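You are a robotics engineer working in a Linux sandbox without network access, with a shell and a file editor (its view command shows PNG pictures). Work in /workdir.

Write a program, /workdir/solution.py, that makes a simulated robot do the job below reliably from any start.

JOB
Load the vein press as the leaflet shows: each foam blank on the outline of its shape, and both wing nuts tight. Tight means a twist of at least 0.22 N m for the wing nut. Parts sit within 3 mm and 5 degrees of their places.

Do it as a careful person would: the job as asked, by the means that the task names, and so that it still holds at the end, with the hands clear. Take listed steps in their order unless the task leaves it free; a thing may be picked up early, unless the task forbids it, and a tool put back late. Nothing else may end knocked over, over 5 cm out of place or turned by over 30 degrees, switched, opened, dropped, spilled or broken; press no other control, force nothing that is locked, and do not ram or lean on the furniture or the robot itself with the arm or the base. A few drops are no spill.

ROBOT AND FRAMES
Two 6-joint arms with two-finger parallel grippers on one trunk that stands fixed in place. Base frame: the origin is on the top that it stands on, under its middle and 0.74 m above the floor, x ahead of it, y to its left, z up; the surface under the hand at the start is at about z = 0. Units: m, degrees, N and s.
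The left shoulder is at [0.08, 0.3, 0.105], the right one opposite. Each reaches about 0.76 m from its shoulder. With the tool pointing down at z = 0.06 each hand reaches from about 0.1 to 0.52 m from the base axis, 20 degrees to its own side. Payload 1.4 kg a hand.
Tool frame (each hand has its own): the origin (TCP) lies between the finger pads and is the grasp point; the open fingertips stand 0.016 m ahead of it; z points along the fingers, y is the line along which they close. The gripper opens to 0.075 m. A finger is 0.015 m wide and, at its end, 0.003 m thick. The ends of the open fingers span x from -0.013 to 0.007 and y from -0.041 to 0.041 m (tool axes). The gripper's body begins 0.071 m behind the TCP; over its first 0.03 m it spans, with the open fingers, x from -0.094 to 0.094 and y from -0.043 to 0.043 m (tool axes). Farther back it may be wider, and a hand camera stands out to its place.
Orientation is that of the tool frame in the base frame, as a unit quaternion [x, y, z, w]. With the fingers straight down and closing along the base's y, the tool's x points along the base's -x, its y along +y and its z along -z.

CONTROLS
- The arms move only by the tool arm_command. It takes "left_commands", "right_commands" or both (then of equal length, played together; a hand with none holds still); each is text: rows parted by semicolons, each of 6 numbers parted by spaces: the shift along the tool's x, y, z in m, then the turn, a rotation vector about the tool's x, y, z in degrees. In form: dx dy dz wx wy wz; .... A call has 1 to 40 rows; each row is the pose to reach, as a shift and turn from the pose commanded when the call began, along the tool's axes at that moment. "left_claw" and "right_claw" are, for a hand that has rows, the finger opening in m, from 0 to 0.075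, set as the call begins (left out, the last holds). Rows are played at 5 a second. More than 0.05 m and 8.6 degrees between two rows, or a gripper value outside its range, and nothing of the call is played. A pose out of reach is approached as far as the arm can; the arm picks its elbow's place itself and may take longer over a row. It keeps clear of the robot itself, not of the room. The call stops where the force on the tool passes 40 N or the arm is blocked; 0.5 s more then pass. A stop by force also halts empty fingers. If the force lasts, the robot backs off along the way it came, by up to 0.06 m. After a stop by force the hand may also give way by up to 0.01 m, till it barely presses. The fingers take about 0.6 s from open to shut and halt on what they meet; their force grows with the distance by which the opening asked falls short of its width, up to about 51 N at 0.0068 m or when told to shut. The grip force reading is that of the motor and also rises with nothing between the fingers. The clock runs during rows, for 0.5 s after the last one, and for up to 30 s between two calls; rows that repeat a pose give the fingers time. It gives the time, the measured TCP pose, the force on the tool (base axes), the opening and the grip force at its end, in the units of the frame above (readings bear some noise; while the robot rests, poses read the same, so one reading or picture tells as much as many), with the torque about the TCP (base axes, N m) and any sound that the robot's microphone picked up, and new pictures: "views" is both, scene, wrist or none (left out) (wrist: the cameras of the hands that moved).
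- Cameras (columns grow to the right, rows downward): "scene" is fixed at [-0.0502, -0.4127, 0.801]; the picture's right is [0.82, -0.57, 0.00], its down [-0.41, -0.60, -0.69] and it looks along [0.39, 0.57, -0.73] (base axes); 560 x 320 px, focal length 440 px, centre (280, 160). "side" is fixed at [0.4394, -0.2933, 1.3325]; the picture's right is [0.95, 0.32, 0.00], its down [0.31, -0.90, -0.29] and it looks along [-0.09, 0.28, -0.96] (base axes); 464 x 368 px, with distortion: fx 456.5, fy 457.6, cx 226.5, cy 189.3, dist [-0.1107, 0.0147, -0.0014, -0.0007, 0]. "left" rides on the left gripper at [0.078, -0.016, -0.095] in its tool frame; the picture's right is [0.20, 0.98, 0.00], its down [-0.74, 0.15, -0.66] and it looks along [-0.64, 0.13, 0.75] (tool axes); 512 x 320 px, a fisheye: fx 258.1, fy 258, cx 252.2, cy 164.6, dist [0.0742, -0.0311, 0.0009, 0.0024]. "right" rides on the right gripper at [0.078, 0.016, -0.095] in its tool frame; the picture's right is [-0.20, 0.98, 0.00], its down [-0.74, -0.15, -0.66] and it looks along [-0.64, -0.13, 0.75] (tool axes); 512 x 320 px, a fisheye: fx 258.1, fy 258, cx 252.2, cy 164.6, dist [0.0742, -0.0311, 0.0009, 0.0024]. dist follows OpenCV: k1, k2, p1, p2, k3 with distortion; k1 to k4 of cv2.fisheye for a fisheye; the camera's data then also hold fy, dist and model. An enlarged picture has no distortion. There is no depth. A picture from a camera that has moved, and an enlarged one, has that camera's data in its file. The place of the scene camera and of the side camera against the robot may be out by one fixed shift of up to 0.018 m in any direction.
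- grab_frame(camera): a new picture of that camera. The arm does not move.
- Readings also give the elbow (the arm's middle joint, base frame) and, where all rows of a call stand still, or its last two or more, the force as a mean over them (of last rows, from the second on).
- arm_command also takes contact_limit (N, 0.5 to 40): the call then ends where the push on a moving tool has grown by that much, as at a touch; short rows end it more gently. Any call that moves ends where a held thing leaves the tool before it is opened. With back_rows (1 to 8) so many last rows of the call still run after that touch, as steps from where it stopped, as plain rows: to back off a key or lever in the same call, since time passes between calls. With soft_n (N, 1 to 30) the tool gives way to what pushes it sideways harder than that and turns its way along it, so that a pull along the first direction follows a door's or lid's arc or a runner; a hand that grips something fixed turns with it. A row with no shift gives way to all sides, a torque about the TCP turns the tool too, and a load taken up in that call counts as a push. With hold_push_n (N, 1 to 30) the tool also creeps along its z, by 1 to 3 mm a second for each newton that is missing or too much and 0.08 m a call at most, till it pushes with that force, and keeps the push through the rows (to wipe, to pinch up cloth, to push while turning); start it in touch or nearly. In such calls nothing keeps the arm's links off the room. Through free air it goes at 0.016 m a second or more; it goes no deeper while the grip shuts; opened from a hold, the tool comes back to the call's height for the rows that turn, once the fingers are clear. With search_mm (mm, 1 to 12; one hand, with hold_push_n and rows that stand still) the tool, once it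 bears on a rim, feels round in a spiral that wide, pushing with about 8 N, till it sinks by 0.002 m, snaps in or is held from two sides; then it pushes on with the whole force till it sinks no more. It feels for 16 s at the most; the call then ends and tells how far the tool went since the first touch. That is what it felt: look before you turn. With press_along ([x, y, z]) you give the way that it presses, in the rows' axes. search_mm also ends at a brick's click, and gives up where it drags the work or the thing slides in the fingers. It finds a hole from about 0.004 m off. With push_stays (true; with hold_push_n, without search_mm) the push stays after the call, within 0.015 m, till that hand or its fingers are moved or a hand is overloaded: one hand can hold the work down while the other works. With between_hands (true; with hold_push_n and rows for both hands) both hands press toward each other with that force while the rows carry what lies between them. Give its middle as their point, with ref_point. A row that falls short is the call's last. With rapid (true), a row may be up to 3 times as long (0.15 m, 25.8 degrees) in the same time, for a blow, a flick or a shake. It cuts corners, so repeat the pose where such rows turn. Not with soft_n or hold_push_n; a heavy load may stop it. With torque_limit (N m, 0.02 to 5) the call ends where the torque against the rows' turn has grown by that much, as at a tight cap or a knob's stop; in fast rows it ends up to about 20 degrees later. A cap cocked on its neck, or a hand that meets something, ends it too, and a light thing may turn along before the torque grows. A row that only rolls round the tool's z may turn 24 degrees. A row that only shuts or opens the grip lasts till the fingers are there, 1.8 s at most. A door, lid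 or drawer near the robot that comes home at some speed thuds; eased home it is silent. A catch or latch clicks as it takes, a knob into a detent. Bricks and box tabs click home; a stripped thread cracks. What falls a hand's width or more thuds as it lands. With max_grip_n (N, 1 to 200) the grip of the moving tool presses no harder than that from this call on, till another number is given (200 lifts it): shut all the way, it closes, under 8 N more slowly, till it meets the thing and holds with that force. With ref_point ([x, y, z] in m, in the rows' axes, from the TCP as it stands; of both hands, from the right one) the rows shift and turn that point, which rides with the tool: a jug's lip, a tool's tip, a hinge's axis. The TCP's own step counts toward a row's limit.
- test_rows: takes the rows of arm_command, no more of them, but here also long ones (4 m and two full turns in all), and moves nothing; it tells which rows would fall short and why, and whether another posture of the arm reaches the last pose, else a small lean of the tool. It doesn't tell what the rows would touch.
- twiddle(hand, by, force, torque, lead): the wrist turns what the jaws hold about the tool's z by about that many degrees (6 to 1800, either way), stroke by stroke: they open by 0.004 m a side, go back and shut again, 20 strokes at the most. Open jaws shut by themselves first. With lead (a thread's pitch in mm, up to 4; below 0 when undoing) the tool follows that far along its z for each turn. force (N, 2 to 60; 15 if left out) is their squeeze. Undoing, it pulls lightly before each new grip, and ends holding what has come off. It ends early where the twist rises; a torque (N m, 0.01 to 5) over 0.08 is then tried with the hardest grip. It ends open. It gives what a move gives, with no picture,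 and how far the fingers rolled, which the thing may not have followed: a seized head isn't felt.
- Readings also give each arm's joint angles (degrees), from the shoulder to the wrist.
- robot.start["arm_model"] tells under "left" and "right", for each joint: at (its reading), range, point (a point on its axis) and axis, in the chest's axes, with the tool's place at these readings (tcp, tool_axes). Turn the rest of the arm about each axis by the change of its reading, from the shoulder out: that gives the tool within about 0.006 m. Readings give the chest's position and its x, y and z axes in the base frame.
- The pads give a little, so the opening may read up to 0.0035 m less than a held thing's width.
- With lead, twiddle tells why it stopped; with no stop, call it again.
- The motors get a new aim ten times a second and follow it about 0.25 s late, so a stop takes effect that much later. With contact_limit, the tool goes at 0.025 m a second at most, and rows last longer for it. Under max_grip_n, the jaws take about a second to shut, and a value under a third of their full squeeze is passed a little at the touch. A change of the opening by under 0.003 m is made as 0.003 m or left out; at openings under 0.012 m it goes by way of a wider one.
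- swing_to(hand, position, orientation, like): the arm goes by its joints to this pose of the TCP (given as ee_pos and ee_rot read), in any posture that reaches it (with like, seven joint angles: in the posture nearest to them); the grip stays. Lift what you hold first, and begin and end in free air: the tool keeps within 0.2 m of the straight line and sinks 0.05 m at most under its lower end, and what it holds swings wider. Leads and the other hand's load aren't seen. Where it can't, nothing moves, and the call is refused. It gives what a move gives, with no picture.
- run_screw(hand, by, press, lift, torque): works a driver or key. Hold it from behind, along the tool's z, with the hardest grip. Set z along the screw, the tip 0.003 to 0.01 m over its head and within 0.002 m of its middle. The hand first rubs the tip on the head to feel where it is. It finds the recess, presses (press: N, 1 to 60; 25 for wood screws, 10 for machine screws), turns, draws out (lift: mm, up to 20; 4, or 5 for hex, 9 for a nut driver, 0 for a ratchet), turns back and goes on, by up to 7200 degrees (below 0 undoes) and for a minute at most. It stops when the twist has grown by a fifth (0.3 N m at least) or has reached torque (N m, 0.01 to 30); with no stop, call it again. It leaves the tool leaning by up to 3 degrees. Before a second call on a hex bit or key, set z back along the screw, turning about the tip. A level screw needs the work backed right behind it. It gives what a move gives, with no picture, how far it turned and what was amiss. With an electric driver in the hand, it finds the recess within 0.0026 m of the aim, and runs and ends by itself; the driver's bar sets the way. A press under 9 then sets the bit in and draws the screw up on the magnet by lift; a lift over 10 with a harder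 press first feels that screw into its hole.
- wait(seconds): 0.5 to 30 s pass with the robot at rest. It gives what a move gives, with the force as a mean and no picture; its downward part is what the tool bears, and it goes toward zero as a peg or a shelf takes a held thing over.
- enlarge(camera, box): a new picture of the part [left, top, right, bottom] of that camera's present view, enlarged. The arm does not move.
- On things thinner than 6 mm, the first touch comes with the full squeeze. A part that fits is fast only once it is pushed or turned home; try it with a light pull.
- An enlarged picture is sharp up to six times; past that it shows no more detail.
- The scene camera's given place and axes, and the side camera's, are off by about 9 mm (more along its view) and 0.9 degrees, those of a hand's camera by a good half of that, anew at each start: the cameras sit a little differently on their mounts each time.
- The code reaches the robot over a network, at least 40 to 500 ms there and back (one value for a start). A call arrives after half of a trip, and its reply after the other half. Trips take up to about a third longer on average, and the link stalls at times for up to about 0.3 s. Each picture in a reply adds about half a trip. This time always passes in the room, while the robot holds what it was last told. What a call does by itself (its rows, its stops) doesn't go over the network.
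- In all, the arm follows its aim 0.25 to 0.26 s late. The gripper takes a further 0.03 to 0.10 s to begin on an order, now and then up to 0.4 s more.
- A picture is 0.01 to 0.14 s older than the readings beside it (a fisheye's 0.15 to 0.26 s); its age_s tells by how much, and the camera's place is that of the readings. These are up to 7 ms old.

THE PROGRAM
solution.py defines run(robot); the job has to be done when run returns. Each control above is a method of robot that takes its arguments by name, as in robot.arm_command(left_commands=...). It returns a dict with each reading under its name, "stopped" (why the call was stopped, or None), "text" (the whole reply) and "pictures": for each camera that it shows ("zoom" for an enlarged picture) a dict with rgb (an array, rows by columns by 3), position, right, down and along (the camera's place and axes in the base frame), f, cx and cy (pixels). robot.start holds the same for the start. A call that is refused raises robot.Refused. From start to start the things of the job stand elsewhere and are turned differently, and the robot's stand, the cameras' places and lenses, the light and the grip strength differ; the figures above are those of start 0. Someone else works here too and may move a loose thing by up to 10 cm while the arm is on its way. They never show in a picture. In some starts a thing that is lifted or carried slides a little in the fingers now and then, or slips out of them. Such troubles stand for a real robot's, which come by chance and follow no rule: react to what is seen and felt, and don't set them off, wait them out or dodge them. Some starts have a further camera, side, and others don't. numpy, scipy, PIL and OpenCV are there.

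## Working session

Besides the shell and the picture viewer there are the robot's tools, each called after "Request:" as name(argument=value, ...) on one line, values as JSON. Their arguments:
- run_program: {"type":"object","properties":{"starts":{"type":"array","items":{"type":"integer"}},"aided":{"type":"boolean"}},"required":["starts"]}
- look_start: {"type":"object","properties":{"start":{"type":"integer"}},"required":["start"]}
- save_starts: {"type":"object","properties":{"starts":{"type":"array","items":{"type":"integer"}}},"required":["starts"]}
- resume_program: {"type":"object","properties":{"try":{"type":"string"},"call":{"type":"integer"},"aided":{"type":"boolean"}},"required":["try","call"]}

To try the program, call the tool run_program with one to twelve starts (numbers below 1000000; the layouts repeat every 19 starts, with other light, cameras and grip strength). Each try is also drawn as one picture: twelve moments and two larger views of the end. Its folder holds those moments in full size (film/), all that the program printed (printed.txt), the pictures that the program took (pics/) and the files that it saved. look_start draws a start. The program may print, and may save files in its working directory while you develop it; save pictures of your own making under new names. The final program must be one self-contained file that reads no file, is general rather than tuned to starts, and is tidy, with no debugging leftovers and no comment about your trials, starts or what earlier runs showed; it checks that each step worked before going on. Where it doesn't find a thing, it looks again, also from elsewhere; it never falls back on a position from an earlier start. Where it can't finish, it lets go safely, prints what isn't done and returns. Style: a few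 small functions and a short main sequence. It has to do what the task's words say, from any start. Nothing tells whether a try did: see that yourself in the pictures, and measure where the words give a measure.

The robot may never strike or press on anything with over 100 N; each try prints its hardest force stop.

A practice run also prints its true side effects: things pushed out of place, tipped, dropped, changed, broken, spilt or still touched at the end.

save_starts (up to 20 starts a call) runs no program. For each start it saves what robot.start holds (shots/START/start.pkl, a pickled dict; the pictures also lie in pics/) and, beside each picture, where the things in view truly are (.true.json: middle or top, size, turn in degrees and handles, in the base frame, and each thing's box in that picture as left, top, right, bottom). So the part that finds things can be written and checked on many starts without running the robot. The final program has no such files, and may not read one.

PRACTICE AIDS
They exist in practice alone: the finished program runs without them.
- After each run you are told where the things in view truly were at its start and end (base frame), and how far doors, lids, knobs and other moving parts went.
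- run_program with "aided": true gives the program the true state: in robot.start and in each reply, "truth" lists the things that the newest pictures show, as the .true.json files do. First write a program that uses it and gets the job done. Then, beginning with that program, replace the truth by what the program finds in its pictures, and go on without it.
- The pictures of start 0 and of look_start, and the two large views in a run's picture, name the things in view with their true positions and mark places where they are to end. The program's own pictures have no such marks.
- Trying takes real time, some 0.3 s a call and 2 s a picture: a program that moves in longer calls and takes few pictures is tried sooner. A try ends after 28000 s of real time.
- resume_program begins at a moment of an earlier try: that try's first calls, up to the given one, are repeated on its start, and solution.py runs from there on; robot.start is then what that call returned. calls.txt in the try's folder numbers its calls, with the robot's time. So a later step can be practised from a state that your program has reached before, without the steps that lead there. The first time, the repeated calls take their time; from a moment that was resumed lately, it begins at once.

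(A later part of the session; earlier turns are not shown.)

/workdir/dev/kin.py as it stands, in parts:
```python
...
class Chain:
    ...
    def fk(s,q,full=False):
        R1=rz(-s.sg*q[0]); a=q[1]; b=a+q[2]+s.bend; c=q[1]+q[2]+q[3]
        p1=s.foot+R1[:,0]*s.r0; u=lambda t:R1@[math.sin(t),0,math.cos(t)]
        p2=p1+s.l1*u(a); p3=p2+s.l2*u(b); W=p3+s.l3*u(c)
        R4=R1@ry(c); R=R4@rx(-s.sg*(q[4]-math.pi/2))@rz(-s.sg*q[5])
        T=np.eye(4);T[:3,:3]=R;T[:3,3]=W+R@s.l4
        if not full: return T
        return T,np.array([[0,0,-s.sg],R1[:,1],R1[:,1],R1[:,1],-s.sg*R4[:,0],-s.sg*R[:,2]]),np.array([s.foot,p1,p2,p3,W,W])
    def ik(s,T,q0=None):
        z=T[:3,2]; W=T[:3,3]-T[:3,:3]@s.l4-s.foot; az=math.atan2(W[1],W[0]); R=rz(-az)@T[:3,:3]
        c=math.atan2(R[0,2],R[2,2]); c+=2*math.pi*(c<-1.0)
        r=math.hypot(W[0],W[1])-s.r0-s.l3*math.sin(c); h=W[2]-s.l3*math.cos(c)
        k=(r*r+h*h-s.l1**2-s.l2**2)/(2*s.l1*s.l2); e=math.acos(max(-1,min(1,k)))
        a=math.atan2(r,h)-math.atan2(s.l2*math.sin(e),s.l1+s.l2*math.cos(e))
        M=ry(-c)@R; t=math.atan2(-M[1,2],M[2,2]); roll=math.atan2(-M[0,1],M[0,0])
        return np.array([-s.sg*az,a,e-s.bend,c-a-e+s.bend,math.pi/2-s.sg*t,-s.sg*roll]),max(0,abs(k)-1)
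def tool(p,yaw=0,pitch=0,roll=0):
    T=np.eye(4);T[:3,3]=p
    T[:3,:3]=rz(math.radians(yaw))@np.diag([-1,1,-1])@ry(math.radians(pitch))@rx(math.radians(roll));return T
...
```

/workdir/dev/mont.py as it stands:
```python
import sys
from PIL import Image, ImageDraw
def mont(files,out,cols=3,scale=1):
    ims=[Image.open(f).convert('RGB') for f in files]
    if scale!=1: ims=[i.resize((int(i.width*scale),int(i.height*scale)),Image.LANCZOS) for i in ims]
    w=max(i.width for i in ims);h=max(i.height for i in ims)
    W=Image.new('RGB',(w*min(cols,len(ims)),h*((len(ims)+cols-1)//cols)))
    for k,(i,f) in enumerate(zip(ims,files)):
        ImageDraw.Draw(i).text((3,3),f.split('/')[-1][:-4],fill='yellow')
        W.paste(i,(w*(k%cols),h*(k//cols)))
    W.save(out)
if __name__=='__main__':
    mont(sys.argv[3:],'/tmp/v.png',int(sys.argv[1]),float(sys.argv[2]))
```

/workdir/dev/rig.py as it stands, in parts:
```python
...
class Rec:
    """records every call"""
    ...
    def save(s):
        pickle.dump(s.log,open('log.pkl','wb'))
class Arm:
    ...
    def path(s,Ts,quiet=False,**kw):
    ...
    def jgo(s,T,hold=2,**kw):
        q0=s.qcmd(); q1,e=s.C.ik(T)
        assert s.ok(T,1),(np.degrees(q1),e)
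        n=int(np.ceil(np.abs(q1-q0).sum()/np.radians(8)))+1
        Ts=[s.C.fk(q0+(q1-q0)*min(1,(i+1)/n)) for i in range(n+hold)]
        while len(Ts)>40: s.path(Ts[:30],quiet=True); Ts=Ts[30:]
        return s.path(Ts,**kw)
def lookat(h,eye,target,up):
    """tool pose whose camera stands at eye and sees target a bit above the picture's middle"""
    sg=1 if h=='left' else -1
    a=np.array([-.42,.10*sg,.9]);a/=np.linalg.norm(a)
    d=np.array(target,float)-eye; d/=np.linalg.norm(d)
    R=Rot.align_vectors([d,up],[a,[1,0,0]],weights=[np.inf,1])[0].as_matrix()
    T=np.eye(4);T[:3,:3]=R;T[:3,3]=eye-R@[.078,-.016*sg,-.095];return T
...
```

View /tmp/v.png

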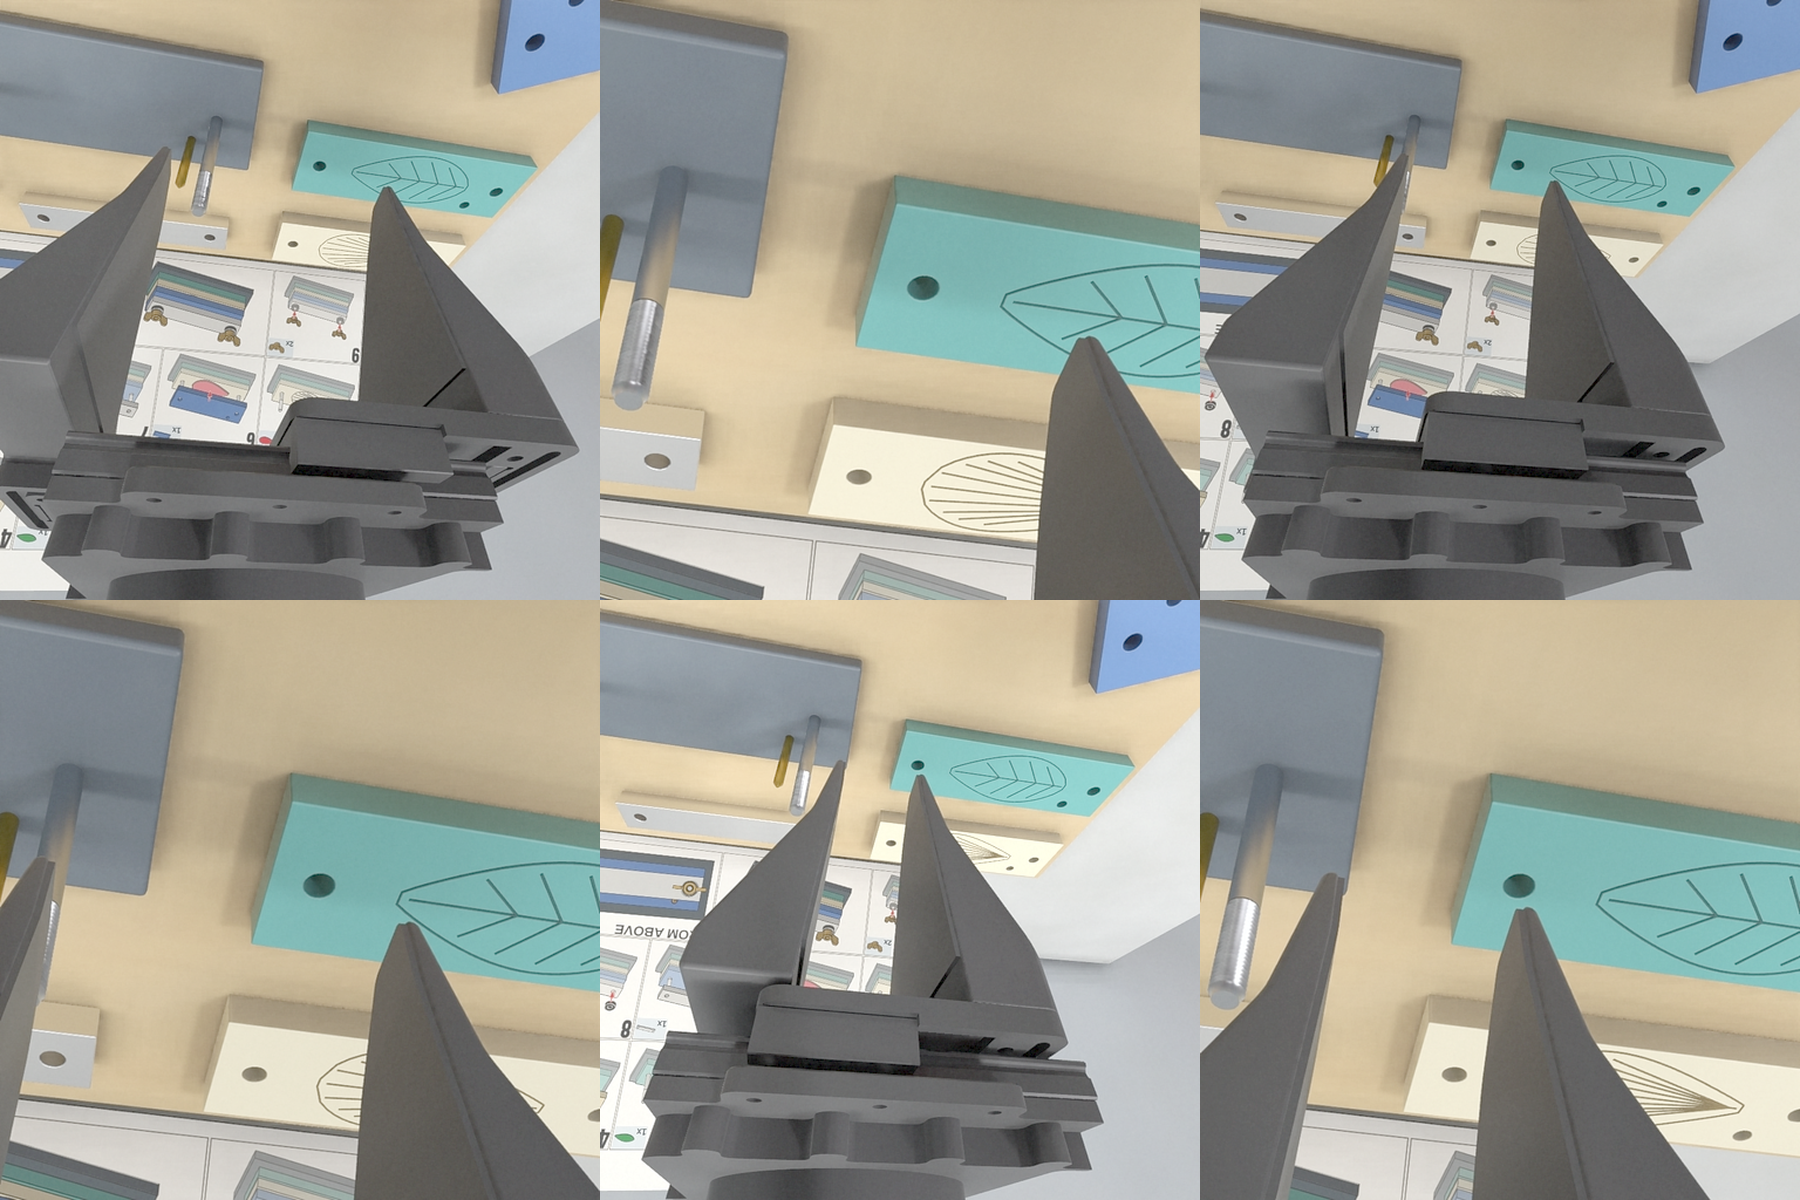

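```bash
mkdir -p /workdir/src && cd /workdir/src && cat > a_geom.py <<'E'
import itertools
import math

import cv2
import numpy as np
from scipy.spatial import ConvexHull
from scipy.spatial.transform import Rotation

MM, DEG = 1e-3, math.pi / 180
inv, norm = np.linalg.inv, np.linalg.norm


# ---------------------------------------------------------------- poses

def pose(twist):
    """The 4 x 4 pose for a rotation vector followed by a position."""
    T = np.eye(4)
    T[:3, :3] = cv2.Rodrigues(np.array(twist[:3], float))[0]
    T[:3, 3] = twist[3:]
    return T


def twist_of(T):
    return np.r_[Rotation.from_matrix(T[:3, :3]).as_rotvec(), T[:3, 3]]


def shift(x=0.0, y=0.0, z=0.0):
    T = np.eye(4)
    T[:3, 3] = x, y, z
    return T


def turn(axis, angle):
    i, j = {"x": (1, 2), "y": (2, 0), "z": (0, 1)}[axis]
    T = np.eye(4)
    T[i, i] = T[j, j] = math.cos(angle)
    T[j, i] = math.sin(angle)
    T[i, j] = -T[j, i]
    return T


def carry(T, points):
    return np.asarray(points) @ T[:3, :3].T + T[:3, 3]


def adjoint(T):
    """Takes a twist in the frame T to the frame in which T is given."""
    A = np.zeros((6, 6))
    A[:3, :3] = A[3:, 3:] = T[:3, :3]
    A[3:, :3] = np.cross(T[:3, 3], T[:3, :3].T).T
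    return A


def unit(v):
    return v / (norm(v, axis=-1, keepdims=True) + 1e-12)


DOWN = turn("y", math.pi)


# ---------------------------------------------------------------- shapes

def edge(a, b, face1, face2):
    """Points along an edge: each with its stretch of the edge and the normals of the two faces."""
    n = int(np.clip(round(norm(b - a) / (2 * MM)), 1, 40))
    return [(a + (b - a) * (i + 0.5) / n, (b - a) / n, face1, face2) for i in range(n)]


class Shape:
    """A union of convex bodies, given by their corners in mm, with round holes (x, y, radius, height)."""

    def __init__(self, *bodies, holes=()):
        planes, edges = [], []
        for corners in bodies:
            hull = ConvexHull(np.asarray(corners, float) * MM)
            planes.append(hull.equations[np.unique(hull.equations.round(5) + 0.0, axis=0, return_index=True)[1]])
            for (i, k), j in np.ndenumerate(hull.neighbors):
                faces = hull.equations[[i, j], :3]
                if i < j and faces[0] @ faces[1] < 0.99999:
                    edges += edge(*hull.points[np.delete(hull.simplices[i], k)], *faces)
        self.solid = len(edges)
        for x, y, radius, height in holes:
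            for (u, v), (z, up) in itertools.product(ring(1, 16), ((0, -1), (height, 1))):
                out = np.array([u, v, 0])
                edges.append(((np.array([x, y, z]) + radius * out) * MM, np.array([-v, u, 0]) * radius * MM * 0.4,
                              np.array([0, 0, up]), np.array([0, 0, up])))
        self.edges = np.array(edges, float)
        self.planes = np.concatenate(planes)
        self.firsts = np.cumsum([0] + [len(p) for p in planes[:-1]])
        self.corners = np.concatenate(bodies) * MM
        points = np.r_[self.corners, self.edges[:self.solid, 0]]
        self.cloud = points[np.unique((points / (3 * MM)).round(), axis=0, return_index=True)[1]]
        self.middle = (points.min(0) + points.max(0)) / 2
        self.radius = norm(points - self.middle, axis=1).max()

    def distance(self, points):
        """How far the points are outside, at the least."""
        heights = self.planes[:, :3] @ points.T + self.planes[:, 3:]
        return np.maximum.reduceat(heights, self.firsts).min(0)

    def hides(self, eye, points, grow):
        """Which of the points lie behind the shape, grown by that much."""
        room = grow - self.planes[:, 3:] - self.planes[:, :3] @ eye[:, None]
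        rate = self.planes[:, :3] @ (points - eye).T
        reach = room / np.where(rate == 0, 1e-12, rate)
        enter = np.maximum.reduceat(np.where(rate < 0, reach, 0), self.firsts)
        leave = np.minimum.reduceat(np.where(rate >= 0, reach, 1), self.firsts)
        return (np.maximum(enter, 0) < np.minimum(leave, 1)).any(0)


def ring(radius, n=24, x=0.0, y=0.0):
    angles = np.arange(n) * 2 * math.pi / n
    return np.c_[x + radius * np.cos(angles), y + radius * np.sin(angles)]


def box(xs, ys, zs):
    return np.array(list(itertools.product(xs, ys, zs)), float)


def prism(outline, *heights):
    return np.array([(x, y, z) for x, y in outline for z in heights])


def lathe(*profile, x=0.0, y=0.0, n=24):
    return np.concatenate([prism(ring(radius, n, x, y), z) for radius, z in profile])
E
cat > ../solution.py <<'E'
import sys; sys.path.insert(0,'/workdir/dev')
from rig import *
def run(robot):
    R=Rec(robot)
    try:
        A={h:Arm(R,h) for h in ('left','right')}
        for h,a in A.items():
            sg=a.C.sg
            T=tool([0.3,sg*0.33,0.2],0,-25)
            a.last=R.swing_to(hand=h,position=list(T[:3,3]),orientation=list(Rot.from_matrix(T[:3,:3]).as_quat())); a.T=T
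        def dith(a,**kw): 
            q=a.C.ik(a.T)[0]; return a.path([a.C.fk(q+np.radians(x)*np.array([.5,1,-1,1,1,1])) for x in np.r_[1.4*np.linspace(1,.3,10)*(-1)**np.arange(10),0,0]],quiet=True,**kw)
        for h,a in A.items():
            sg=a.C.sg; rng=np.random.default_rng(1); home=a.T
            for k,(tx,ty) in enumerate(((.32,.4),(.3,.2),(.32,0.),(.3,.3),(.33,.1)) if sg>0 else ((.32,-.2),(.3,0),(.32,.15),(.3,-.1))):
                best=None
                for i in range(3000):
                    d=rng.normal(size=3); d[2]=abs(d[2]); d/=np.linalg.norm(d)
                    if d[2]<.8: continue
                    T=lookat(h,np.array([tx,ty,0])+d*(.36 if k<3 else .28),[tx,ty,0],rng.normal(size=3)); q,e=a.C.ik(T)
                    m=min((q-a.C.rng[:,0]).min(),(a.C.rng[:,1]-q).min())
                    if e>0 or m<.12 or T[0,3]>.42 or T[2,3]<.17 or T[1,3]*sg<-.08: continue
                    if k in (1,3) and q[5]*sg<0 or k in(0,2) and q[5]*sg>0: continue
                    if best is None or d[2]>best[0]: best=(d[2],T,q)
                if best is None: print('none',h,k); continue
                print(h,k,best[0],best[1][:3,3],np.degrees(best[2]))
                a.jgo(best[1],claw=0.0,quiet=True); dith(a); R.grab_frame(camera=h)
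                if k==1:
                    for w in (0.0,0.075,0.045):
                        a.path([a.T]*6,claw=w,quiet=True); R.enlarge(camera=h,box=[136,70,376,310])
            a.jgo(home,quiet=True)
    finally: R.save()
E
```

```text
(no output)
```

Request:
run_program(starts=[0,3,7,9,12,13,18,21,24,29], aided=true)

```text
start 0: the program ran to its end; ended at 108 s after 37 calls; force stops 0; side effects: none; picture: runs/010_start0/film.png
truly, at the start (base frame, m): press base middle [0.33, 0.1, 0.056], turned -90.0 degrees; teal mould middle [0.355, 0.315, 0.016], turned -90.0 degrees; foam leaf blank middle [0.363, -0.071, 0.019], turned -90.0 degrees; cream mould middle [0.45, 0.315, 0.016], turned -90.0 degrees; foam petal blank middle [0.275, -0.07, 0.019], turned -90.0 degrees; blue mould middle [0.216, 0.399, 0.016], turned 117.0 degrees; clamp bar middle [0.455, 0.1, 0.016], turned -90.0 degrees; thick washer middle [0.418, -0.064, 0.014], turned -152.0 degrees; thick washer middle [0.43, -0.016, 0.014], turned -139.0 degrees; wing nut middle [0.351, -0.188, 0.018], turned 83.0 degrees; wing nut middle [0.192, 0.04, 0.008], turned 115.0 degrees; red plug middle [0.376, -0.409, 0.007], turned -90.0 degrees; red plug middle [0.376, -0.481, 0.007], turned -90.0 degrees; press work board middle [0.35, 0.1, 0.009], turned -90.0 degrees; red lead middle [0.267, -0.445, 0.003]; vein press leaflet middle [0.605, 0.137, 0.133], turned -90.0 degrees
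truly, at the end (base frame, m): press base middle [0.33, 0.1, 0.056], turned -90.0 degrees; teal mould middle [0.355, 0.315, 0.016], turned -90.0 degrees; foam leaf blank middle [0.363, -0.071, 0.019], turned -90.0 degrees; cream mould middle [0.45, 0.315, 0.016], turned -90.0 degrees; foam petal blank middle [0.275, -0.07, 0.019], turned -90.0 degrees; blue mould middle [0.216, 0.399, 0.016], turned 117.0 degrees; clamp bar middle [0.455, 0.1, 0.016], turned -90.0 degrees; thick washer middle [0.418, -0.064, 0.014], turned -152.0 degrees; thick washer middle [0.43, -0.016, 0.014], turned -139.0 degrees; wing nut middle [0.351, -0.188, 0.018], turned 83.0 degrees; wing nut middle [0.192, 0.04, 0.008], turned 115.0 degrees; red plug middle [0.376, -0.409, 0.007], turned -90.0 degrees; red lead middle [0.267, -0.445, 0.003]; red plug middle [0.376, -0.481, 0.007], turned -90.0 degrees; press work board middle [0.35, 0.1, 0.009], turned -90.0 degrees; white plug middle [0.376, -0.558, 0.007], turned -90.0 degrees
left 0 0.8208463480008338 [0.18 0.39 0.2 ] [  6.93 -58.67 129.4   79.38 113.56 -92.  ]
left 1 0.9797571152288309 [0.24 0.22 0.23] [-10.03 -42.09 118.01  80.52  65.96 105.53]
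left 2 0.9744176278304733 [0.24 0.02 0.23] [  79.69   -1.98   96.78   75.37  125.47 -106.45]
none left 3
none left 4
right 0 0.9874042565555206 [ 0.27 -0.22  0.24] [ -6.6  -28.83 110.01  80.04  67.27  99.65]
right 1 0.949886292476653 [ 0.24 -0.06  0.23] [ 75.96  -9.95 101.46  73.64 118.31 -96.12]
right 2 0.9695425321679728 [0.36 0.07 0.23] [ 34.62  32.14  55.72  78.98  52.28 101.84]
none right 3

start 3: the program ran to its end; ended at 110 s after 37 calls; force stops 0; side effects: none; picture: runs/010_start3/film.png
truly, at the start (base frame, m): press base middle [0.287, 0.142, 0.056], turned 96.0 degrees; teal mould middle [0.305, 0.365, 0.016], turned -90.0 degrees; foam leaf blank middle [0.313, -0.021, 0.019], turned -90.0 degrees; cream mould middle [0.4, 0.365, 0.016], turned -90.0 degrees; foam petal blank middle [0.225, -0.02, 0.019], turned -90.0 degrees; blue mould middle [0.21, 0.414, 0.016], turned -74.0 degrees; clamp bar middle [0.405, 0.15, 0.016], turned -90.0 degrees; thick washer middle [0.38, -0.027, 0.014], turned -10.0 degrees; thick washer middle [0.364, 0.035, 0.014], turned -16.0 degrees; wing nut middle [0.139, -0.014, 0.008], turned 13.0 degrees; wing nut middle [0.313, -0.132, 0.018], turned 171.0 degrees; red plug middle [0.326, -0.359, 0.007], turned -90.0 degrees; press work board middle [0.3, 0.15, 0.009], turned -90.0 degrees; vein press leaflet middle [0.563, 0.119, 0.133], turned -90.0 degrees; red plug middle [0.326, -0.431, 0.007], turned -90.0 degrees; red lead middle [0.217, -0.395, 0.003]
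truly, at the end (base frame, m): press base middle [0.287, 0.142, 0.056], turned 96.0 degrees; teal mould middle [0.305, 0.365, 0.016], turned -90.0 degrees; foam leaf blank middle [0.313, -0.021, 0.019], turned -90.0 degrees; cream mould middle [0.4, 0.365, 0.016], turned -90.0 degrees; foam petal blank middle [0.225, -0.02, 0.019], turned -90.0 degrees; blue mould middle [0.21, 0.414, 0.016], turned -74.0 degrees; clamp bar middle [0.405, 0.15, 0.016], turned -90.0 degrees; thick washer middle [0.38, -0.027, 0.014], turned -10.0 degrees; thick washer middle [0.364, 0.035, 0.014], turned -16.0 degrees; wing nut middle [0.139, -0.014, 0.008], turned 13.0 degrees; wing nut middle [0.313, -0.132, 0.018], turned 171.0 degrees; red plug middle [0.326, -0.359, 0.007], turned -90.0 degrees; red plug middle [0.326, -0.431, 0.007], turned -90.0 degrees; red lead middle [0.217, -0.395, 0.003]; press work board middle [0.3, 0.15, 0.009], turned -90.0 degrees; white plug middle [0.326, -0.508, 0.007], turned -90.0 degrees
left 0 0.8208463480008338 [0.18 0.39 0.2 ] [  6.85 -58.75 129.44  79.38 113.52 -92.07]
left 1 0.9797571152288309 [0.24 0.22 0.23] [-10.01 -42.1  118.03  80.5   65.97 105.55]
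left 2 0.9744176278304733 [0.24 0.02 0.23] [  79.67   -2.04   96.85   75.35  125.46 -106.47]
none left 3
none left 4
right 0 0.9874042565555206 [ 0.27 -0.22  0.24] [ -6.59 -28.86 110.03  80.04  67.27  99.65]
right 1 0.949886292476653 [ 0.24 -0.06  0.23] [ 75.96  -9.96 101.47  73.63 118.31 -96.12]
right 2 0.9695425321679728 [0.36 0.07 0.23] [ 34.63  32.1   55.79  78.94  52.28 101.84]
none right 3

start 7: the program ran to its end; ended at 108 s after 37 calls; force stops 0; side effects: none; picture: runs/010_start7/film.png
truly, at the start (base frame, m): press base middle [0.28, 0.15, 0.056], turned -90.0 degrees; teal mould middle [0.305, 0.365, 0.016], turned -90.0 degrees; foam leaf blank middle [0.313, -0.021, 0.019], turned -90.0 degrees; cream mould middle [0.4, 0.365, 0.016], turned -90.0 degrees; foam petal blank middle [0.225, -0.02, 0.019], turned -90.0 degrees; blue mould middle [0.172, 0.175, 0.016], turned 76.0 degrees; clamp bar middle [0.37, 0.17, 0.016], turned -90.0 degrees; thick washer middle [0.428, 0.106, 0.014], turned -95.0 degrees; thick washer middle [0.4, 0.035, 0.014], turned -66.0 degrees; wing nut middle [0.389, -0.188, 0.012], turned 180.0 degrees; wing nut middle [0.373, -0.123, 0.018], turned 156.0 degrees; red plug middle [0.326, -0.359, 0.007], turned -90.0 degrees; vein press leaflet middle [0.567, 0.191, 0.133], turned -90.0 degrees; press work board middle [0.3, 0.15, 0.009], turned -90.0 degrees; red plug middle [0.326, -0.431, 0.007], turned -90.0 degrees; red lead middle [0.217, -0.395, 0.003]
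truly, at the end (base frame, m): press base middle [0.28, 0.15, 0.056], turned -90.0 degrees; teal mould middle [0.305, 0.365, 0.016], turned -90.0 degrees; foam leaf blank middle [0.313, -0.021, 0.019], turned -90.0 degrees; cream mould middle [0.4, 0.365, 0.016], turned -90.0 degrees; foam petal blank middle [0.225, -0.02, 0.019], turned -90.0 degrees; blue mould middle [0.172, 0.175, 0.016], turned 76.0 degrees; clamp bar middle [0.37, 0.17, 0.016], turned -90.0 degrees; thick washer middle [0.428, 0.106, 0.014], turned -95.0 degrees; thick washer middle [0.4, 0.035, 0.014], turned -66.0 degrees; wing nut middle [0.389, -0.188, 0.012], turned 180.0 degrees; wing nut middle [0.373, -0.123, 0.018], turned 156.0 degrees; red plug middle [0.326, -0.359, 0.007], turned -90.0 degrees; red plug middle [0.326, -0.431, 0.007], turned -90.0 degrees; red lead middle [0.217, -0.395, 0.003]; press work board middle [0.3, 0.15, 0.009], turned -90.0 degrees; white plug middle [0.326, -0.508, 0.007], turned -90.0 degrees
left 0 0.8208463480008338 [0.18 0.39 0.2 ] [  6.87 -58.72 129.4   79.4  113.53 -92.06]
left 1 0.9797571152288309 [0.24 0.22 0.23] [-10.01 -42.09 118.    80.53  65.97 105.55]
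left 2 0.9744176278304733 [0.24 0.02 0.23] [  79.68   -2.01   96.79   75.38  125.46 -106.46]
none left 3
none left 4
right 0 0.9874042565555206 [ 0.27 -0.22  0.24] [ -6.6  -28.84 110.02  80.04  67.27  99.64]
right 1 0.949886292476653 [ 0.24 -0.06  0.23] [ 75.96  -9.97 101.49  73.63 118.31 -96.12]
right 2 0.9695425321679728 [0.36 0.07 0.23] [ 34.62  32.12  55.75  78.96  52.28 101.84]
none right 3

start 9: the program ran to its end; ended at 119 s after 37 calls; force stops 0; side effects: none; picture: runs/010_start9/film.png
truly, at the start (base frame, m): press base middle [0.33, 0.1, 0.056], turned -90.0 degrees; teal mould middle [0.355, 0.315, 0.016], turned -90.0 degrees; foam leaf blank middle [0.363, -0.071, 0.019], turned -90.0 degrees; cream mould middle [0.45, 0.315, 0.016], turned -90.0 degrees; foam petal blank middle [0.275, -0.07, 0.019], turned -90.0 degrees; blue mould middle [0.191, 0.184, 0.015], turned -65.0 degrees; clamp bar middle [0.455, 0.1, 0.016], turned -90.0 degrees; thick washer middle [0.402, 0.054, 0.014], turned 15.0 degrees; thick washer middle [0.477, -0.088, 0.014], turned 1.0 degrees; wing nut middle [0.189, -0.176, 0.008], turned 15.0 degrees; wing nut middle [0.435, -0.178, 0.018], turned 145.0 degrees; red plug middle [0.376, -0.409, 0.007], turned -90.0 degrees; red plug middle [0.376, -0.481, 0.007], turned -90.0 degrees; press work board middle [0.35, 0.1, 0.009], turned -90.0 degrees; red lead middle [0.267, -0.445, 0.003]; vein press leaflet middle [0.611, 0.101, 0.133], turned -88.0 degrees
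truly, at the end (base frame, m): press base middle [0.33, 0.1, 0.056], turned -90.0 degrees; teal mould middle [0.355, 0.315, 0.016], turned -90.0 degrees; foam leaf blank middle [0.363, -0.071, 0.019], turned -90.0 degrees; cream mould middle [0.45, 0.315, 0.016], turned -90.0 degrees; foam petal blank middle [0.275, -0.07, 0.019], turned -90.0 degrees; blue mould middle [0.191, 0.184, 0.015], turned -65.0 degrees; clamp bar middle [0.455, 0.1, 0.016], turned -90.0 degrees; thick washer middle [0.402, 0.054, 0.014], turned 15.0 degrees; thick washer middle [0.477, -0.088, 0.014], turned 1.0 degrees; wing nut middle [0.189, -0.176, 0.008], turned 15.0 degrees; wing nut middle [0.435, -0.178, 0.018], turned 145.0 degrees; red plug middle [0.376, -0.409, 0.007], turned -90.0 degrees; red lead middle [0.267, -0.445, 0.003]; red plug middle [0.376, -0.481, 0.007], turned -90.0 degrees; press work board middle [0.35, 0.1, 0.009], turned -90.0 degrees; white plug middle [0.376, -0.558, 0.007], turned -90.0 degrees
left 0 0.8208463480008338 [0.18 0.39 0.2 ] [  6.9  -58.7  129.42  79.38 113.55 -92.02]
left 1 0.9797571152288309 [0.24 0.22 0.23] [-10.01 -42.12 118.04  80.52  65.97 105.55]
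left 2 0.9744176278304733 [0.24 0.02 0.23] [  79.68   -2.     96.82   75.36  125.46 -106.46]
none left 3
none left 4
right 0 0.9874042565555206 [ 0.27 -0.22  0.24] [ -6.61 -28.83 110.02  80.02  67.27  99.64]
right 1 0.949886292476653 [ 0.24 -0.06  0.23] [ 75.96  -9.95 101.49  73.62 118.32 -96.12]
right 2 0.9695425321679728 [0.36 0.07 0.23] [ 34.62  32.15  55.73  78.96  52.28 101.83]
none right 3

start 12: the program ran to its end; ended at 120 s after 37 calls; force stops 0; side effects: none; picture: runs/010_start12/film.png
truly, at the start (base frame, m): press base middle [0.33, 0.25, 0.056], turned -90.0 degrees; teal mould middle [0.355, 0.465, 0.016], turned -90.0 degrees; foam leaf blank middle [0.363, 0.079, 0.019], turned -90.0 degrees; cream mould middle [0.45, 0.465, 0.016], turned -90.0 degrees; foam petal blank middle [0.275, 0.08, 0.019], turned -90.0 degrees; blue mould middle [0.221, 0.49, 0.016], turned 102.0 degrees; clamp bar middle [0.426, 0.254, 0.016], turned -102.0 degrees; thick washer middle [0.414, 0.124, 0.014], turned 108.0 degrees; thick washer middle [0.452, 0.128, 0.014], turned -6.0 degrees; wing nut middle [0.187, -0.049, 0.008], turned -30.0 degrees; wing nut middle [0.256, -0.037, 0.017], turned 109.0 degrees; red plug middle [0.376, -0.259, 0.007], turned -90.0 degrees; red plug middle [0.376, -0.331, 0.007], turned -90.0 degrees; press work board middle [0.35, 0.25, 0.009], turned -90.0 degrees; white plug middle [0.376, -0.408, 0.007], turned -90.0 degrees; red lead middle [0.267, -0.295, 0.003]
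truly, at the end (base frame, m): press base middle [0.33, 0.25, 0.056], turned -90.0 degrees; teal mould middle [0.355, 0.465, 0.016], turned -90.0 degrees; foam leaf blank middle [0.363, 0.079, 0.019], turned -90.0 degrees; cream mould middle [0.45, 0.465, 0.016], turned -90.0 degrees; foam petal blank middle [0.275, 0.08, 0.019], turned -90.0 degrees; blue mould middle [0.221, 0.49, 0.016], turned 102.0 degrees; clamp bar middle [0.426, 0.254, 0.016], turned -102.0 degrees; thick washer middle [0.414, 0.124, 0.014], turned 108.0 degrees; thick washer middle [0.452, 0.128, 0.014], turned -6.0 degrees; wing nut middle [0.187, -0.049, 0.008], turned -30.0 degrees; wing nut middle [0.256, -0.037, 0.017], turned 109.0 degrees; red lead middle [0.267, -0.295, 0.003]; red plug middle [0.376, -0.331, 0.007], turned -90.0 degrees; red plug middle [0.376, -0.259, 0.007], turned -90.0 degrees; press work board middle [0.35, 0.25, 0.009], turned -90.0 degrees; white plug middle [0.376, -0.408, 0.007], turned -90.0 degrees
left 0 0.8208463480008338 [0.18 0.39 0.2 ] [  6.91 -58.71 129.41  79.4  113.55 -92.01]
left 1 0.9797571152288309 [0.24 0.22 0.23] [-10.02 -42.11 118.02  80.53  65.96 105.54]
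left 2 0.9744176278304733 [0.24 0.02 0.23] [  79.68   -2.01   96.81   75.37  125.47 -106.46]
none left 3
none left 4
right 0 0.9874042565555206 [ 0.27 -0.22  0.24] [ -6.62 -28.85 110.04  80.02  67.26  99.63]
right 1 0.949886292476653 [ 0.24 -0.06  0.23] [ 75.97  -9.95 101.49  73.62 118.32 -96.11]
right 2 0.9695425321679728 [0.36 0.07 0.23] [ 34.62  32.13  55.77  78.94  52.28 101.83]
none right 3

start 13: the program ran to its end; ended at 113 s after 37 calls; force stops 0; side effects: none; picture: runs/010_start13/film.png
truly, at the start (base frame, m): press base middle [0.33, 0.0, 0.056], turned -90.0 degrees; teal mould middle [0.355, 0.215, 0.016], turned -90.0 degrees; foam leaf blank middle [0.363, -0.171, 0.019], turned -90.0 degrees; cream mould middle [0.45, 0.215, 0.016], turned -90.0 degrees; foam petal blank middle [0.275, -0.17, 0.019], turned -90.0 degrees; blue mould middle [0.19, 0.108, 0.015], turned 3.0 degrees; clamp bar middle [0.455, 0.0, 0.016], turned -90.0 degrees; thick washer middle [0.467, -0.124, 0.014], turned -145.0 degrees; thick washer middle [0.41, 0.053, 0.014], turned 169.0 degrees; wing nut middle [0.283, -0.302, 0.018], turned 86.0 degrees; wing nut middle [0.201, -0.148, 0.018], turned -42.0 degrees; red plug middle [0.376, -0.509, 0.007], turned -90.0 degrees; red lead middle [0.267, -0.545, 0.003]; red plug middle [0.376, -0.581, 0.007], turned -90.0 degrees; press work board middle [0.35, 0.0, 0.009], turned -90.0 degrees; vein press leaflet middle [0.613, -0.003, 0.133], turned -91.0 degrees
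truly, at the end (base frame, m): press base middle [0.33, 0.0, 0.056], turned -90.0 degrees; teal mould middle [0.355, 0.215, 0.016], turned -90.0 degrees; foam leaf blank middle [0.363, -0.171, 0.019], turned -90.0 degrees; cream mould middle [0.45, 0.215, 0.016], turned -90.0 degrees; foam petal blank middle [0.275, -0.17, 0.019], turned -90.0 degrees; blue mould middle [0.19, 0.108, 0.015], turned 3.0 degrees; clamp bar middle [0.455, 0.0, 0.016], turned -90.0 degrees; thick washer middle [0.467, -0.124, 0.014], turned -145.0 degrees; thick washer middle [0.41, 0.053, 0.014], turned 169.0 degrees; wing nut middle [0.283, -0.302, 0.018], turned 86.0 degrees; wing nut middle [0.201, -0.148, 0.018], turned -42.0 degrees; red plug middle [0.376, -0.509, 0.007], turned -90.0 degrees; red lead middle [0.267, -0.545, 0.003]; red plug middle [0.376, -0.581, 0.007], turned -90.0 degrees; press work board middle [0.35, 0.0, 0.009], turned -90.0 degrees; white plug middle [0.376, -0.658, 0.007], turned -90.0 degrees
left 0 0.8208463480008338 [0.18 0.39 0.2 ] [  6.87 -58.72 129.44  79.36 113.53 -92.05]
left 1 0.9797571152288309 [0.24 0.22 0.23] [-10.01 -42.1  118.04  80.49  65.97 105.55]
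left 2 0.9744176278304733 [0.24 0.02 0.23] [  79.67   -2.01   96.83   75.34  125.46 -106.47]
none left 3
none left 4
right 0 0.9874042565555206 [ 0.27 -0.22  0.24] [ -6.64 -28.82 110.02  80.03  67.26  99.61]
right 1 0.949886292476653 [ 0.24 -0.06  0.23] [ 75.99  -9.93 101.47  73.62 118.32 -96.09]
right 2 0.9695425321679728 [0.36 0.07 0.23] [ 34.61  32.15  55.74  78.97  52.28 101.82]
none right 3

start 18: the program ran to its end; ended at 116 s after 37 calls; force stops 0; side effects: none; picture: runs/010_start18/film.png
truly, at the start (base frame, m): press base middle [0.332, 0.151, 0.056], turned 176.0 degrees; teal mould middle [0.355, 0.315, 0.016], turned -90.0 degrees; foam leaf blank middle [0.363, -0.071, 0.019], turned -90.0 degrees; cream mould middle [0.45, 0.315, 0.016], turned -90.0 degrees; foam petal blank middle [0.275, -0.07, 0.019], turned -90.0 degrees; blue mould middle [0.221, 0.389, 0.016], turned 154.0 degrees; clamp bar middle [0.465, 0.115, 0.016], turned 92.0 degrees; thick washer middle [0.4, 0.036, 0.014], turned 87.0 degrees; thick washer middle [0.428, -0.099, 0.014], turned -21.0 degrees; wing nut middle [0.328, -0.204, 0.018], turned 159.0 degrees; wing nut middle [0.189, 0.072, 0.008], turned -9.0 degrees; red plug middle [0.376, -0.409, 0.007], turned -90.0 degrees; red plug middle [0.376, -0.481, 0.007], turned -90.0 degrees; press work board middle [0.35, 0.1, 0.009], turned -90.0 degrees; red lead middle [0.267, -0.445, 0.003]; white plug middle [0.376, -0.558, 0.007], turned -90.0 degrees
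truly, at the end (base frame, m): press base middle [0.332, 0.151, 0.056], turned 176.0 degrees; teal mould middle [0.355, 0.315, 0.016], turned -90.0 degrees; foam leaf blank middle [0.363, -0.071, 0.019], turned -90.0 degrees; cream mould middle [0.45, 0.315, 0.016], turned -90.0 degrees; foam petal blank middle [0.275, -0.07, 0.019], turned -90.0 degrees; blue mould middle [0.221, 0.389, 0.016], turned 154.0 degrees; clamp bar middle [0.465, 0.115, 0.016], turned 92.0 degrees; thick washer middle [0.4, 0.036, 0.014], turned 87.0 degrees; thick washer middle [0.428, -0.099, 0.014], turned -21.0 degrees; wing nut middle [0.328, -0.204, 0.018], turned 159.0 degrees; wing nut middle [0.189, 0.072, 0.008], turned -9.0 degrees; red plug middle [0.376, -0.409, 0.007], turned -90.0 degrees; red lead middle [0.267, -0.445, 0.003]; red plug middle [0.376, -0.481, 0.007], turned -90.0 degrees; press work board middle [0.35, 0.1, 0.009], turned -90.0 degrees; white plug middle [0.376, -0.558, 0.007], turned -90.0 degrees
left 0 0.8208463480008338 [0.18 0.39 0.2 ] [  6.83 -58.69 129.41  79.36 113.51 -92.09]
left 1 0.9797571152288309 [0.24 0.22 0.23] [ -9.99 -42.1  118.02  80.5   65.98 105.57]
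left 2 0.9744176278304733 [0.24 0.02 0.23] [  79.67   -1.99   96.79   75.36  125.46 -106.47]
none left 3
none left 4
right 0 0.9874042565555206 [ 0.27 -0.22  0.24] [ -6.63 -28.84 110.03  80.04  67.26  99.61]
right 1 0.949886292476653 [ 0.24 -0.06  0.23] [ 75.98  -9.98 101.5   73.63 118.32 -96.1 ]
right 2 0.9695425321679728 [0.36 0.07 0.23] [ 34.61  32.13  55.75  78.96  52.28 101.82]
none right 3

start 21: the program ran to its end; ended at 109 s after 37 calls; force stops 0; side effects: none; picture: runs/010_start21/film.png
truly, at the start (base frame, m): press base middle [0.33, 0.2, 0.056], turned -90.0 degrees; teal mould middle [0.365, 0.398, 0.016], turned 82.0 degrees; foam leaf blank middle [0.363, 0.029, 0.019], turned -90.0 degrees; cream mould middle [0.45, 0.415, 0.016], turned -90.0 degrees; foam petal blank middle [0.275, 0.03, 0.019], turned -90.0 degrees; blue mould middle [0.189, 0.428, 0.015], turned 21.0 degrees; clamp bar middle [0.455, 0.2, 0.016], turned -90.0 degrees; thick washer middle [0.45, 0.086, 0.014], turned -149.0 degrees; thick washer middle [0.45, -0.015, 0.014], turned 90.0 degrees; wing nut middle [0.219, -0.115, 0.018], turned 102.0 degrees; wing nut middle [0.353, -0.132, 0.008], turned 92.0 degrees; red plug middle [0.376, -0.309, 0.007], turned -90.0 degrees; red plug middle [0.376, -0.381, 0.007], turned -90.0 degrees; press work board middle [0.35, 0.2, 0.009], turned -90.0 degrees; red lead middle [0.267, -0.345, 0.003]; white plug middle [0.376, -0.458, 0.007], turned -90.0 degrees
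truly, at the end (base frame, m): press base middle [0.33, 0.2, 0.056], turned -90.0 degrees; teal mould middle [0.365, 0.398, 0.016], turned 82.0 degrees; foam leaf blank middle [0.363, 0.029, 0.019], turned -90.0 degrees; cream mould middle [0.45, 0.415, 0.016], turned -90.0 degrees; foam petal blank middle [0.275, 0.03, 0.019], turned -90.0 degrees; blue mould middle [0.189, 0.428, 0.015], turned 21.0 degrees; clamp bar middle [0.455, 0.2, 0.016], turned -90.0 degrees; thick washer middle [0.45, 0.086, 0.014], turned -149.0 degrees; thick washer middle [0.45, -0.015, 0.014], turned 90.0 degrees; wing nut middle [0.219, -0.115, 0.018], turned 102.0 degrees; wing nut middle [0.353, -0.132, 0.008], turned 92.0 degrees; red lead middle [0.267, -0.345, 0.003]; red plug middle [0.376, -0.309, 0.007], turned -90.0 degrees; red plug middle [0.376, -0.381, 0.007], turned -90.0 degrees; white plug middle [0.376, -0.458, 0.007], turned -90.0 degrees; press work board middle [0.35, 0.2, 0.009], turned -90.0 degrees
left 0 0.8208463480008338 [0.18 0.39 0.2 ] [  6.77 -58.74 129.43  79.36 113.48 -92.15]
left 1 0.9797571152288309 [0.24 0.22 0.23] [ -9.97 -42.12 118.03  80.51  65.99 105.59]
left 2 0.9744176278304733 [0.24 0.02 0.23] [  79.66   -2.02   96.82   75.36  125.46 -106.48]
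none left 3
none left 4
right 0 0.9874042565555206 [ 0.27 -0.22  0.24] [ -6.61 -28.82 110.01  80.03  67.27  99.63]
right 1 0.949886292476653 [ 0.24 -0.06  0.23] [ 75.96  -9.97 101.49  73.63 118.32 -96.12]
right 2 0.9695425321679728 [0.36 0.07 0.23] [ 34.62  32.16  55.7   78.98  52.28 101.83]
none right 3

start 24: the program ran to its end; ended at 120 s after 37 calls; force stops 0; side effects: none; picture: runs/010_start24/film.png
truly, at the start (base frame, m): press base middle [0.33, 0.1, 0.056], turned -90.0 degrees; teal mould middle [0.355, 0.315, 0.016], turned -90.0 degrees; foam leaf blank middle [0.363, -0.071, 0.019], turned -90.0 degrees; cream mould middle [0.45, 0.315, 0.016], turned -90.0 degrees; foam petal blank middle [0.275, -0.07, 0.019], turned -90.0 degrees; blue mould middle [0.212, 0.188, 0.016], turned -105.0 degrees; clamp bar middle [0.455, 0.1, 0.016], turned -90.0 degrees; thick washer middle [0.411, 0.032, 0.014], turned -105.0 degrees; thick washer middle [0.471, -0.026, 0.014], turned 174.0 degrees; wing nut middle [0.433, -0.227, 0.008], turned 137.0 degrees; wing nut middle [0.191, -0.121, 0.008], turned 53.0 degrees; red plug middle [0.376, -0.409, 0.007], turned -90.0 degrees; red plug middle [0.376, -0.481, 0.007], turned -90.0 degrees; press work board middle [0.35, 0.1, 0.009], turned -90.0 degrees; red lead middle [0.267, -0.445, 0.003]; vein press leaflet middle [0.608, 0.102, 0.133], turned -91.0 degrees
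truly, at the end (base frame, m): press base middle [0.33, 0.1, 0.056], turned -90.0 degrees; teal mould middle [0.355, 0.315, 0.016], turned -90.0 degrees; foam leaf blank middle [0.363, -0.071, 0.019], turned -90.0 degrees; cream mould middle [0.45, 0.315, 0.016], turned -90.0 degrees; foam petal blank middle [0.275, -0.07, 0.019], turned -90.0 degrees; blue mould middle [0.212, 0.188, 0.016], turned -105.0 degrees; clamp bar middle [0.455, 0.1, 0.016], turned -90.0 degrees; thick washer middle [0.411, 0.032, 0.014], turned -105.0 degrees; thick washer middle [0.471, -0.026, 0.014], turned 174.0 degrees; wing nut middle [0.433, -0.227, 0.008], turned 137.0 degrees; wing nut middle [0.191, -0.121, 0.008], turned 53.0 degrees; red plug middle [0.376, -0.409, 0.007], turned -90.0 degrees; red lead middle [0.267, -0.445, 0.003]; red plug middle [0.376, -0.481, 0.007], turned -90.0 degrees; press work board middle [0.35, 0.1, 0.009], turned -90.0 degrees; white plug middle [0.376, -0.558, 0.007], turned -90.0 degrees
left 0 0.8208463480008338 [0.18 0.39 0.2 ] [  6.88 -58.7  129.42  79.37 113.54 -92.04]
left 1 0.9797571152288309 [0.24 0.22 0.23] [-10.02 -42.09 118.02  80.51  65.97 105.54]
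left 2 0.9744176278304733 [0.24 0.02 0.23] [  79.68   -2.     96.8    75.36  125.46 -106.46]
none left 3
none left 4
right 0 0.9874042565555206 [ 0.27 -0.22  0.24] [ -6.59 -28.83 110.02  80.02  67.27  99.66]
right 1 0.949886292476653 [ 0.24 -0.06  0.23] [ 75.95  -9.94 101.47  73.62 118.31 -96.13]
right 2 0.9695425321679728 [0.36 0.07 0.23] [ 34.63  32.15  55.72  78.97  52.29 101.84]
none right 3

start 29: the program ran to its end; ended at 110 s after 37 calls; force stops 0; side effects: none; picture: runs/010_start29/film.png
truly, at the start (base frame, m): press base middle [0.33, 0.1, 0.056], turned -90.0 degrees; teal mould middle [0.355, 0.315, 0.016], turned -90.0 degrees; foam leaf blank middle [0.363, -0.071, 0.019], turned -90.0 degrees; cream mould middle [0.45, 0.315, 0.016], turned -90.0 degrees; foam petal blank middle [0.275, -0.07, 0.019], turned -90.0 degrees; blue mould middle [0.214, 0.302, 0.016], turned 130.0 degrees; clamp bar middle [0.455, 0.1, 0.016], turned -90.0 degrees; thick washer middle [0.447, -0.025, 0.014], turned -10.0 degrees; thick washer middle [0.453, -0.102, 0.014], turned -169.0 degrees; wing nut middle [0.471, -0.19, 0.018], turned -147.0 degrees; wing nut middle [0.225, 0.035, 0.018], turned 170.0 degrees; red plug middle [0.376, -0.409, 0.007], turned -90.0 degrees; red plug middle [0.376, -0.481, 0.007], turned -90.0 degrees; red lead middle [0.267, -0.445, 0.003]; press work board middle [0.35, 0.1, 0.009], turned -90.0 degrees; vein press leaflet middle [0.613, 0.104, 0.133], turned -90.0 degrees
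truly, at the end (base frame, m): press base middle [0.33, 0.1, 0.056], turned -90.0 degrees; teal mould middle [0.355, 0.315, 0.016], turned -90.0 degrees; foam leaf blank middle [0.363, -0.071, 0.019], turned -90.0 degrees; cream mould middle [0.45, 0.315, 0.016], turned -90.0 degrees; foam petal blank middle [0.275, -0.07, 0.019], turned -90.0 degrees; blue mould middle [0.214, 0.302, 0.016], turned 130.0 degrees; clamp bar middle [0.455, 0.1, 0.016], turned -90.0 degrees; thick washer middle [0.447, -0.025, 0.014], turned -10.0 degrees; thick washer middle [0.453, -0.102, 0.014], turned -169.0 degrees; wing nut middle [0.471, -0.19, 0.018], turned -147.0 degrees; wing nut middle [0.225, 0.035, 0.018], turned 170.0 degrees; red plug middle [0.376, -0.409, 0.007], turned -90.0 degrees; red lead middle [0.267, -0.445, 0.003]; red plug middle [0.376, -0.481, 0.007], turned -90.0 degrees; press work board middle [0.35, 0.1, 0.009], turned -90.0 degrees; white plug middle [0.376, -0.558, 0.007], turned -90.0 degrees
left 0 0.8208463480008338 [0.18 0.39 0.2 ] [  6.73 -58.75 129.42  79.36 113.46 -92.18]
left 1 0.9797571152288309 [0.24 0.22 0.23] [ -9.96 -42.08 117.99  80.5   65.99 105.6 ]
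left 2 0.9744176278304733 [0.24 0.02 0.23] [  79.65   -2.03   96.81   75.37  125.46 -106.49]
none left 3
none left 4
right 0 0.9874042565555206 [ 0.27 -0.22  0.24] [ -6.63 -28.85 110.05  80.02  67.26  99.62]
right 1 0.949886292476653 [ 0.24 -0.06  0.23] [ 75.98  -9.93 101.48  73.61 118.32 -96.1 ]
right 2 0.9695425321679728 [0.36 0.07 0.23] [ 34.62  32.13  55.79  78.93  52.28 101.83]
none right 3
```

```bash
cd /workdir && ls runs/010_start21/pics/*.png | tail -12 | xargs python3 dev/mont.py 4 0.9
```

```text
(no output)
```

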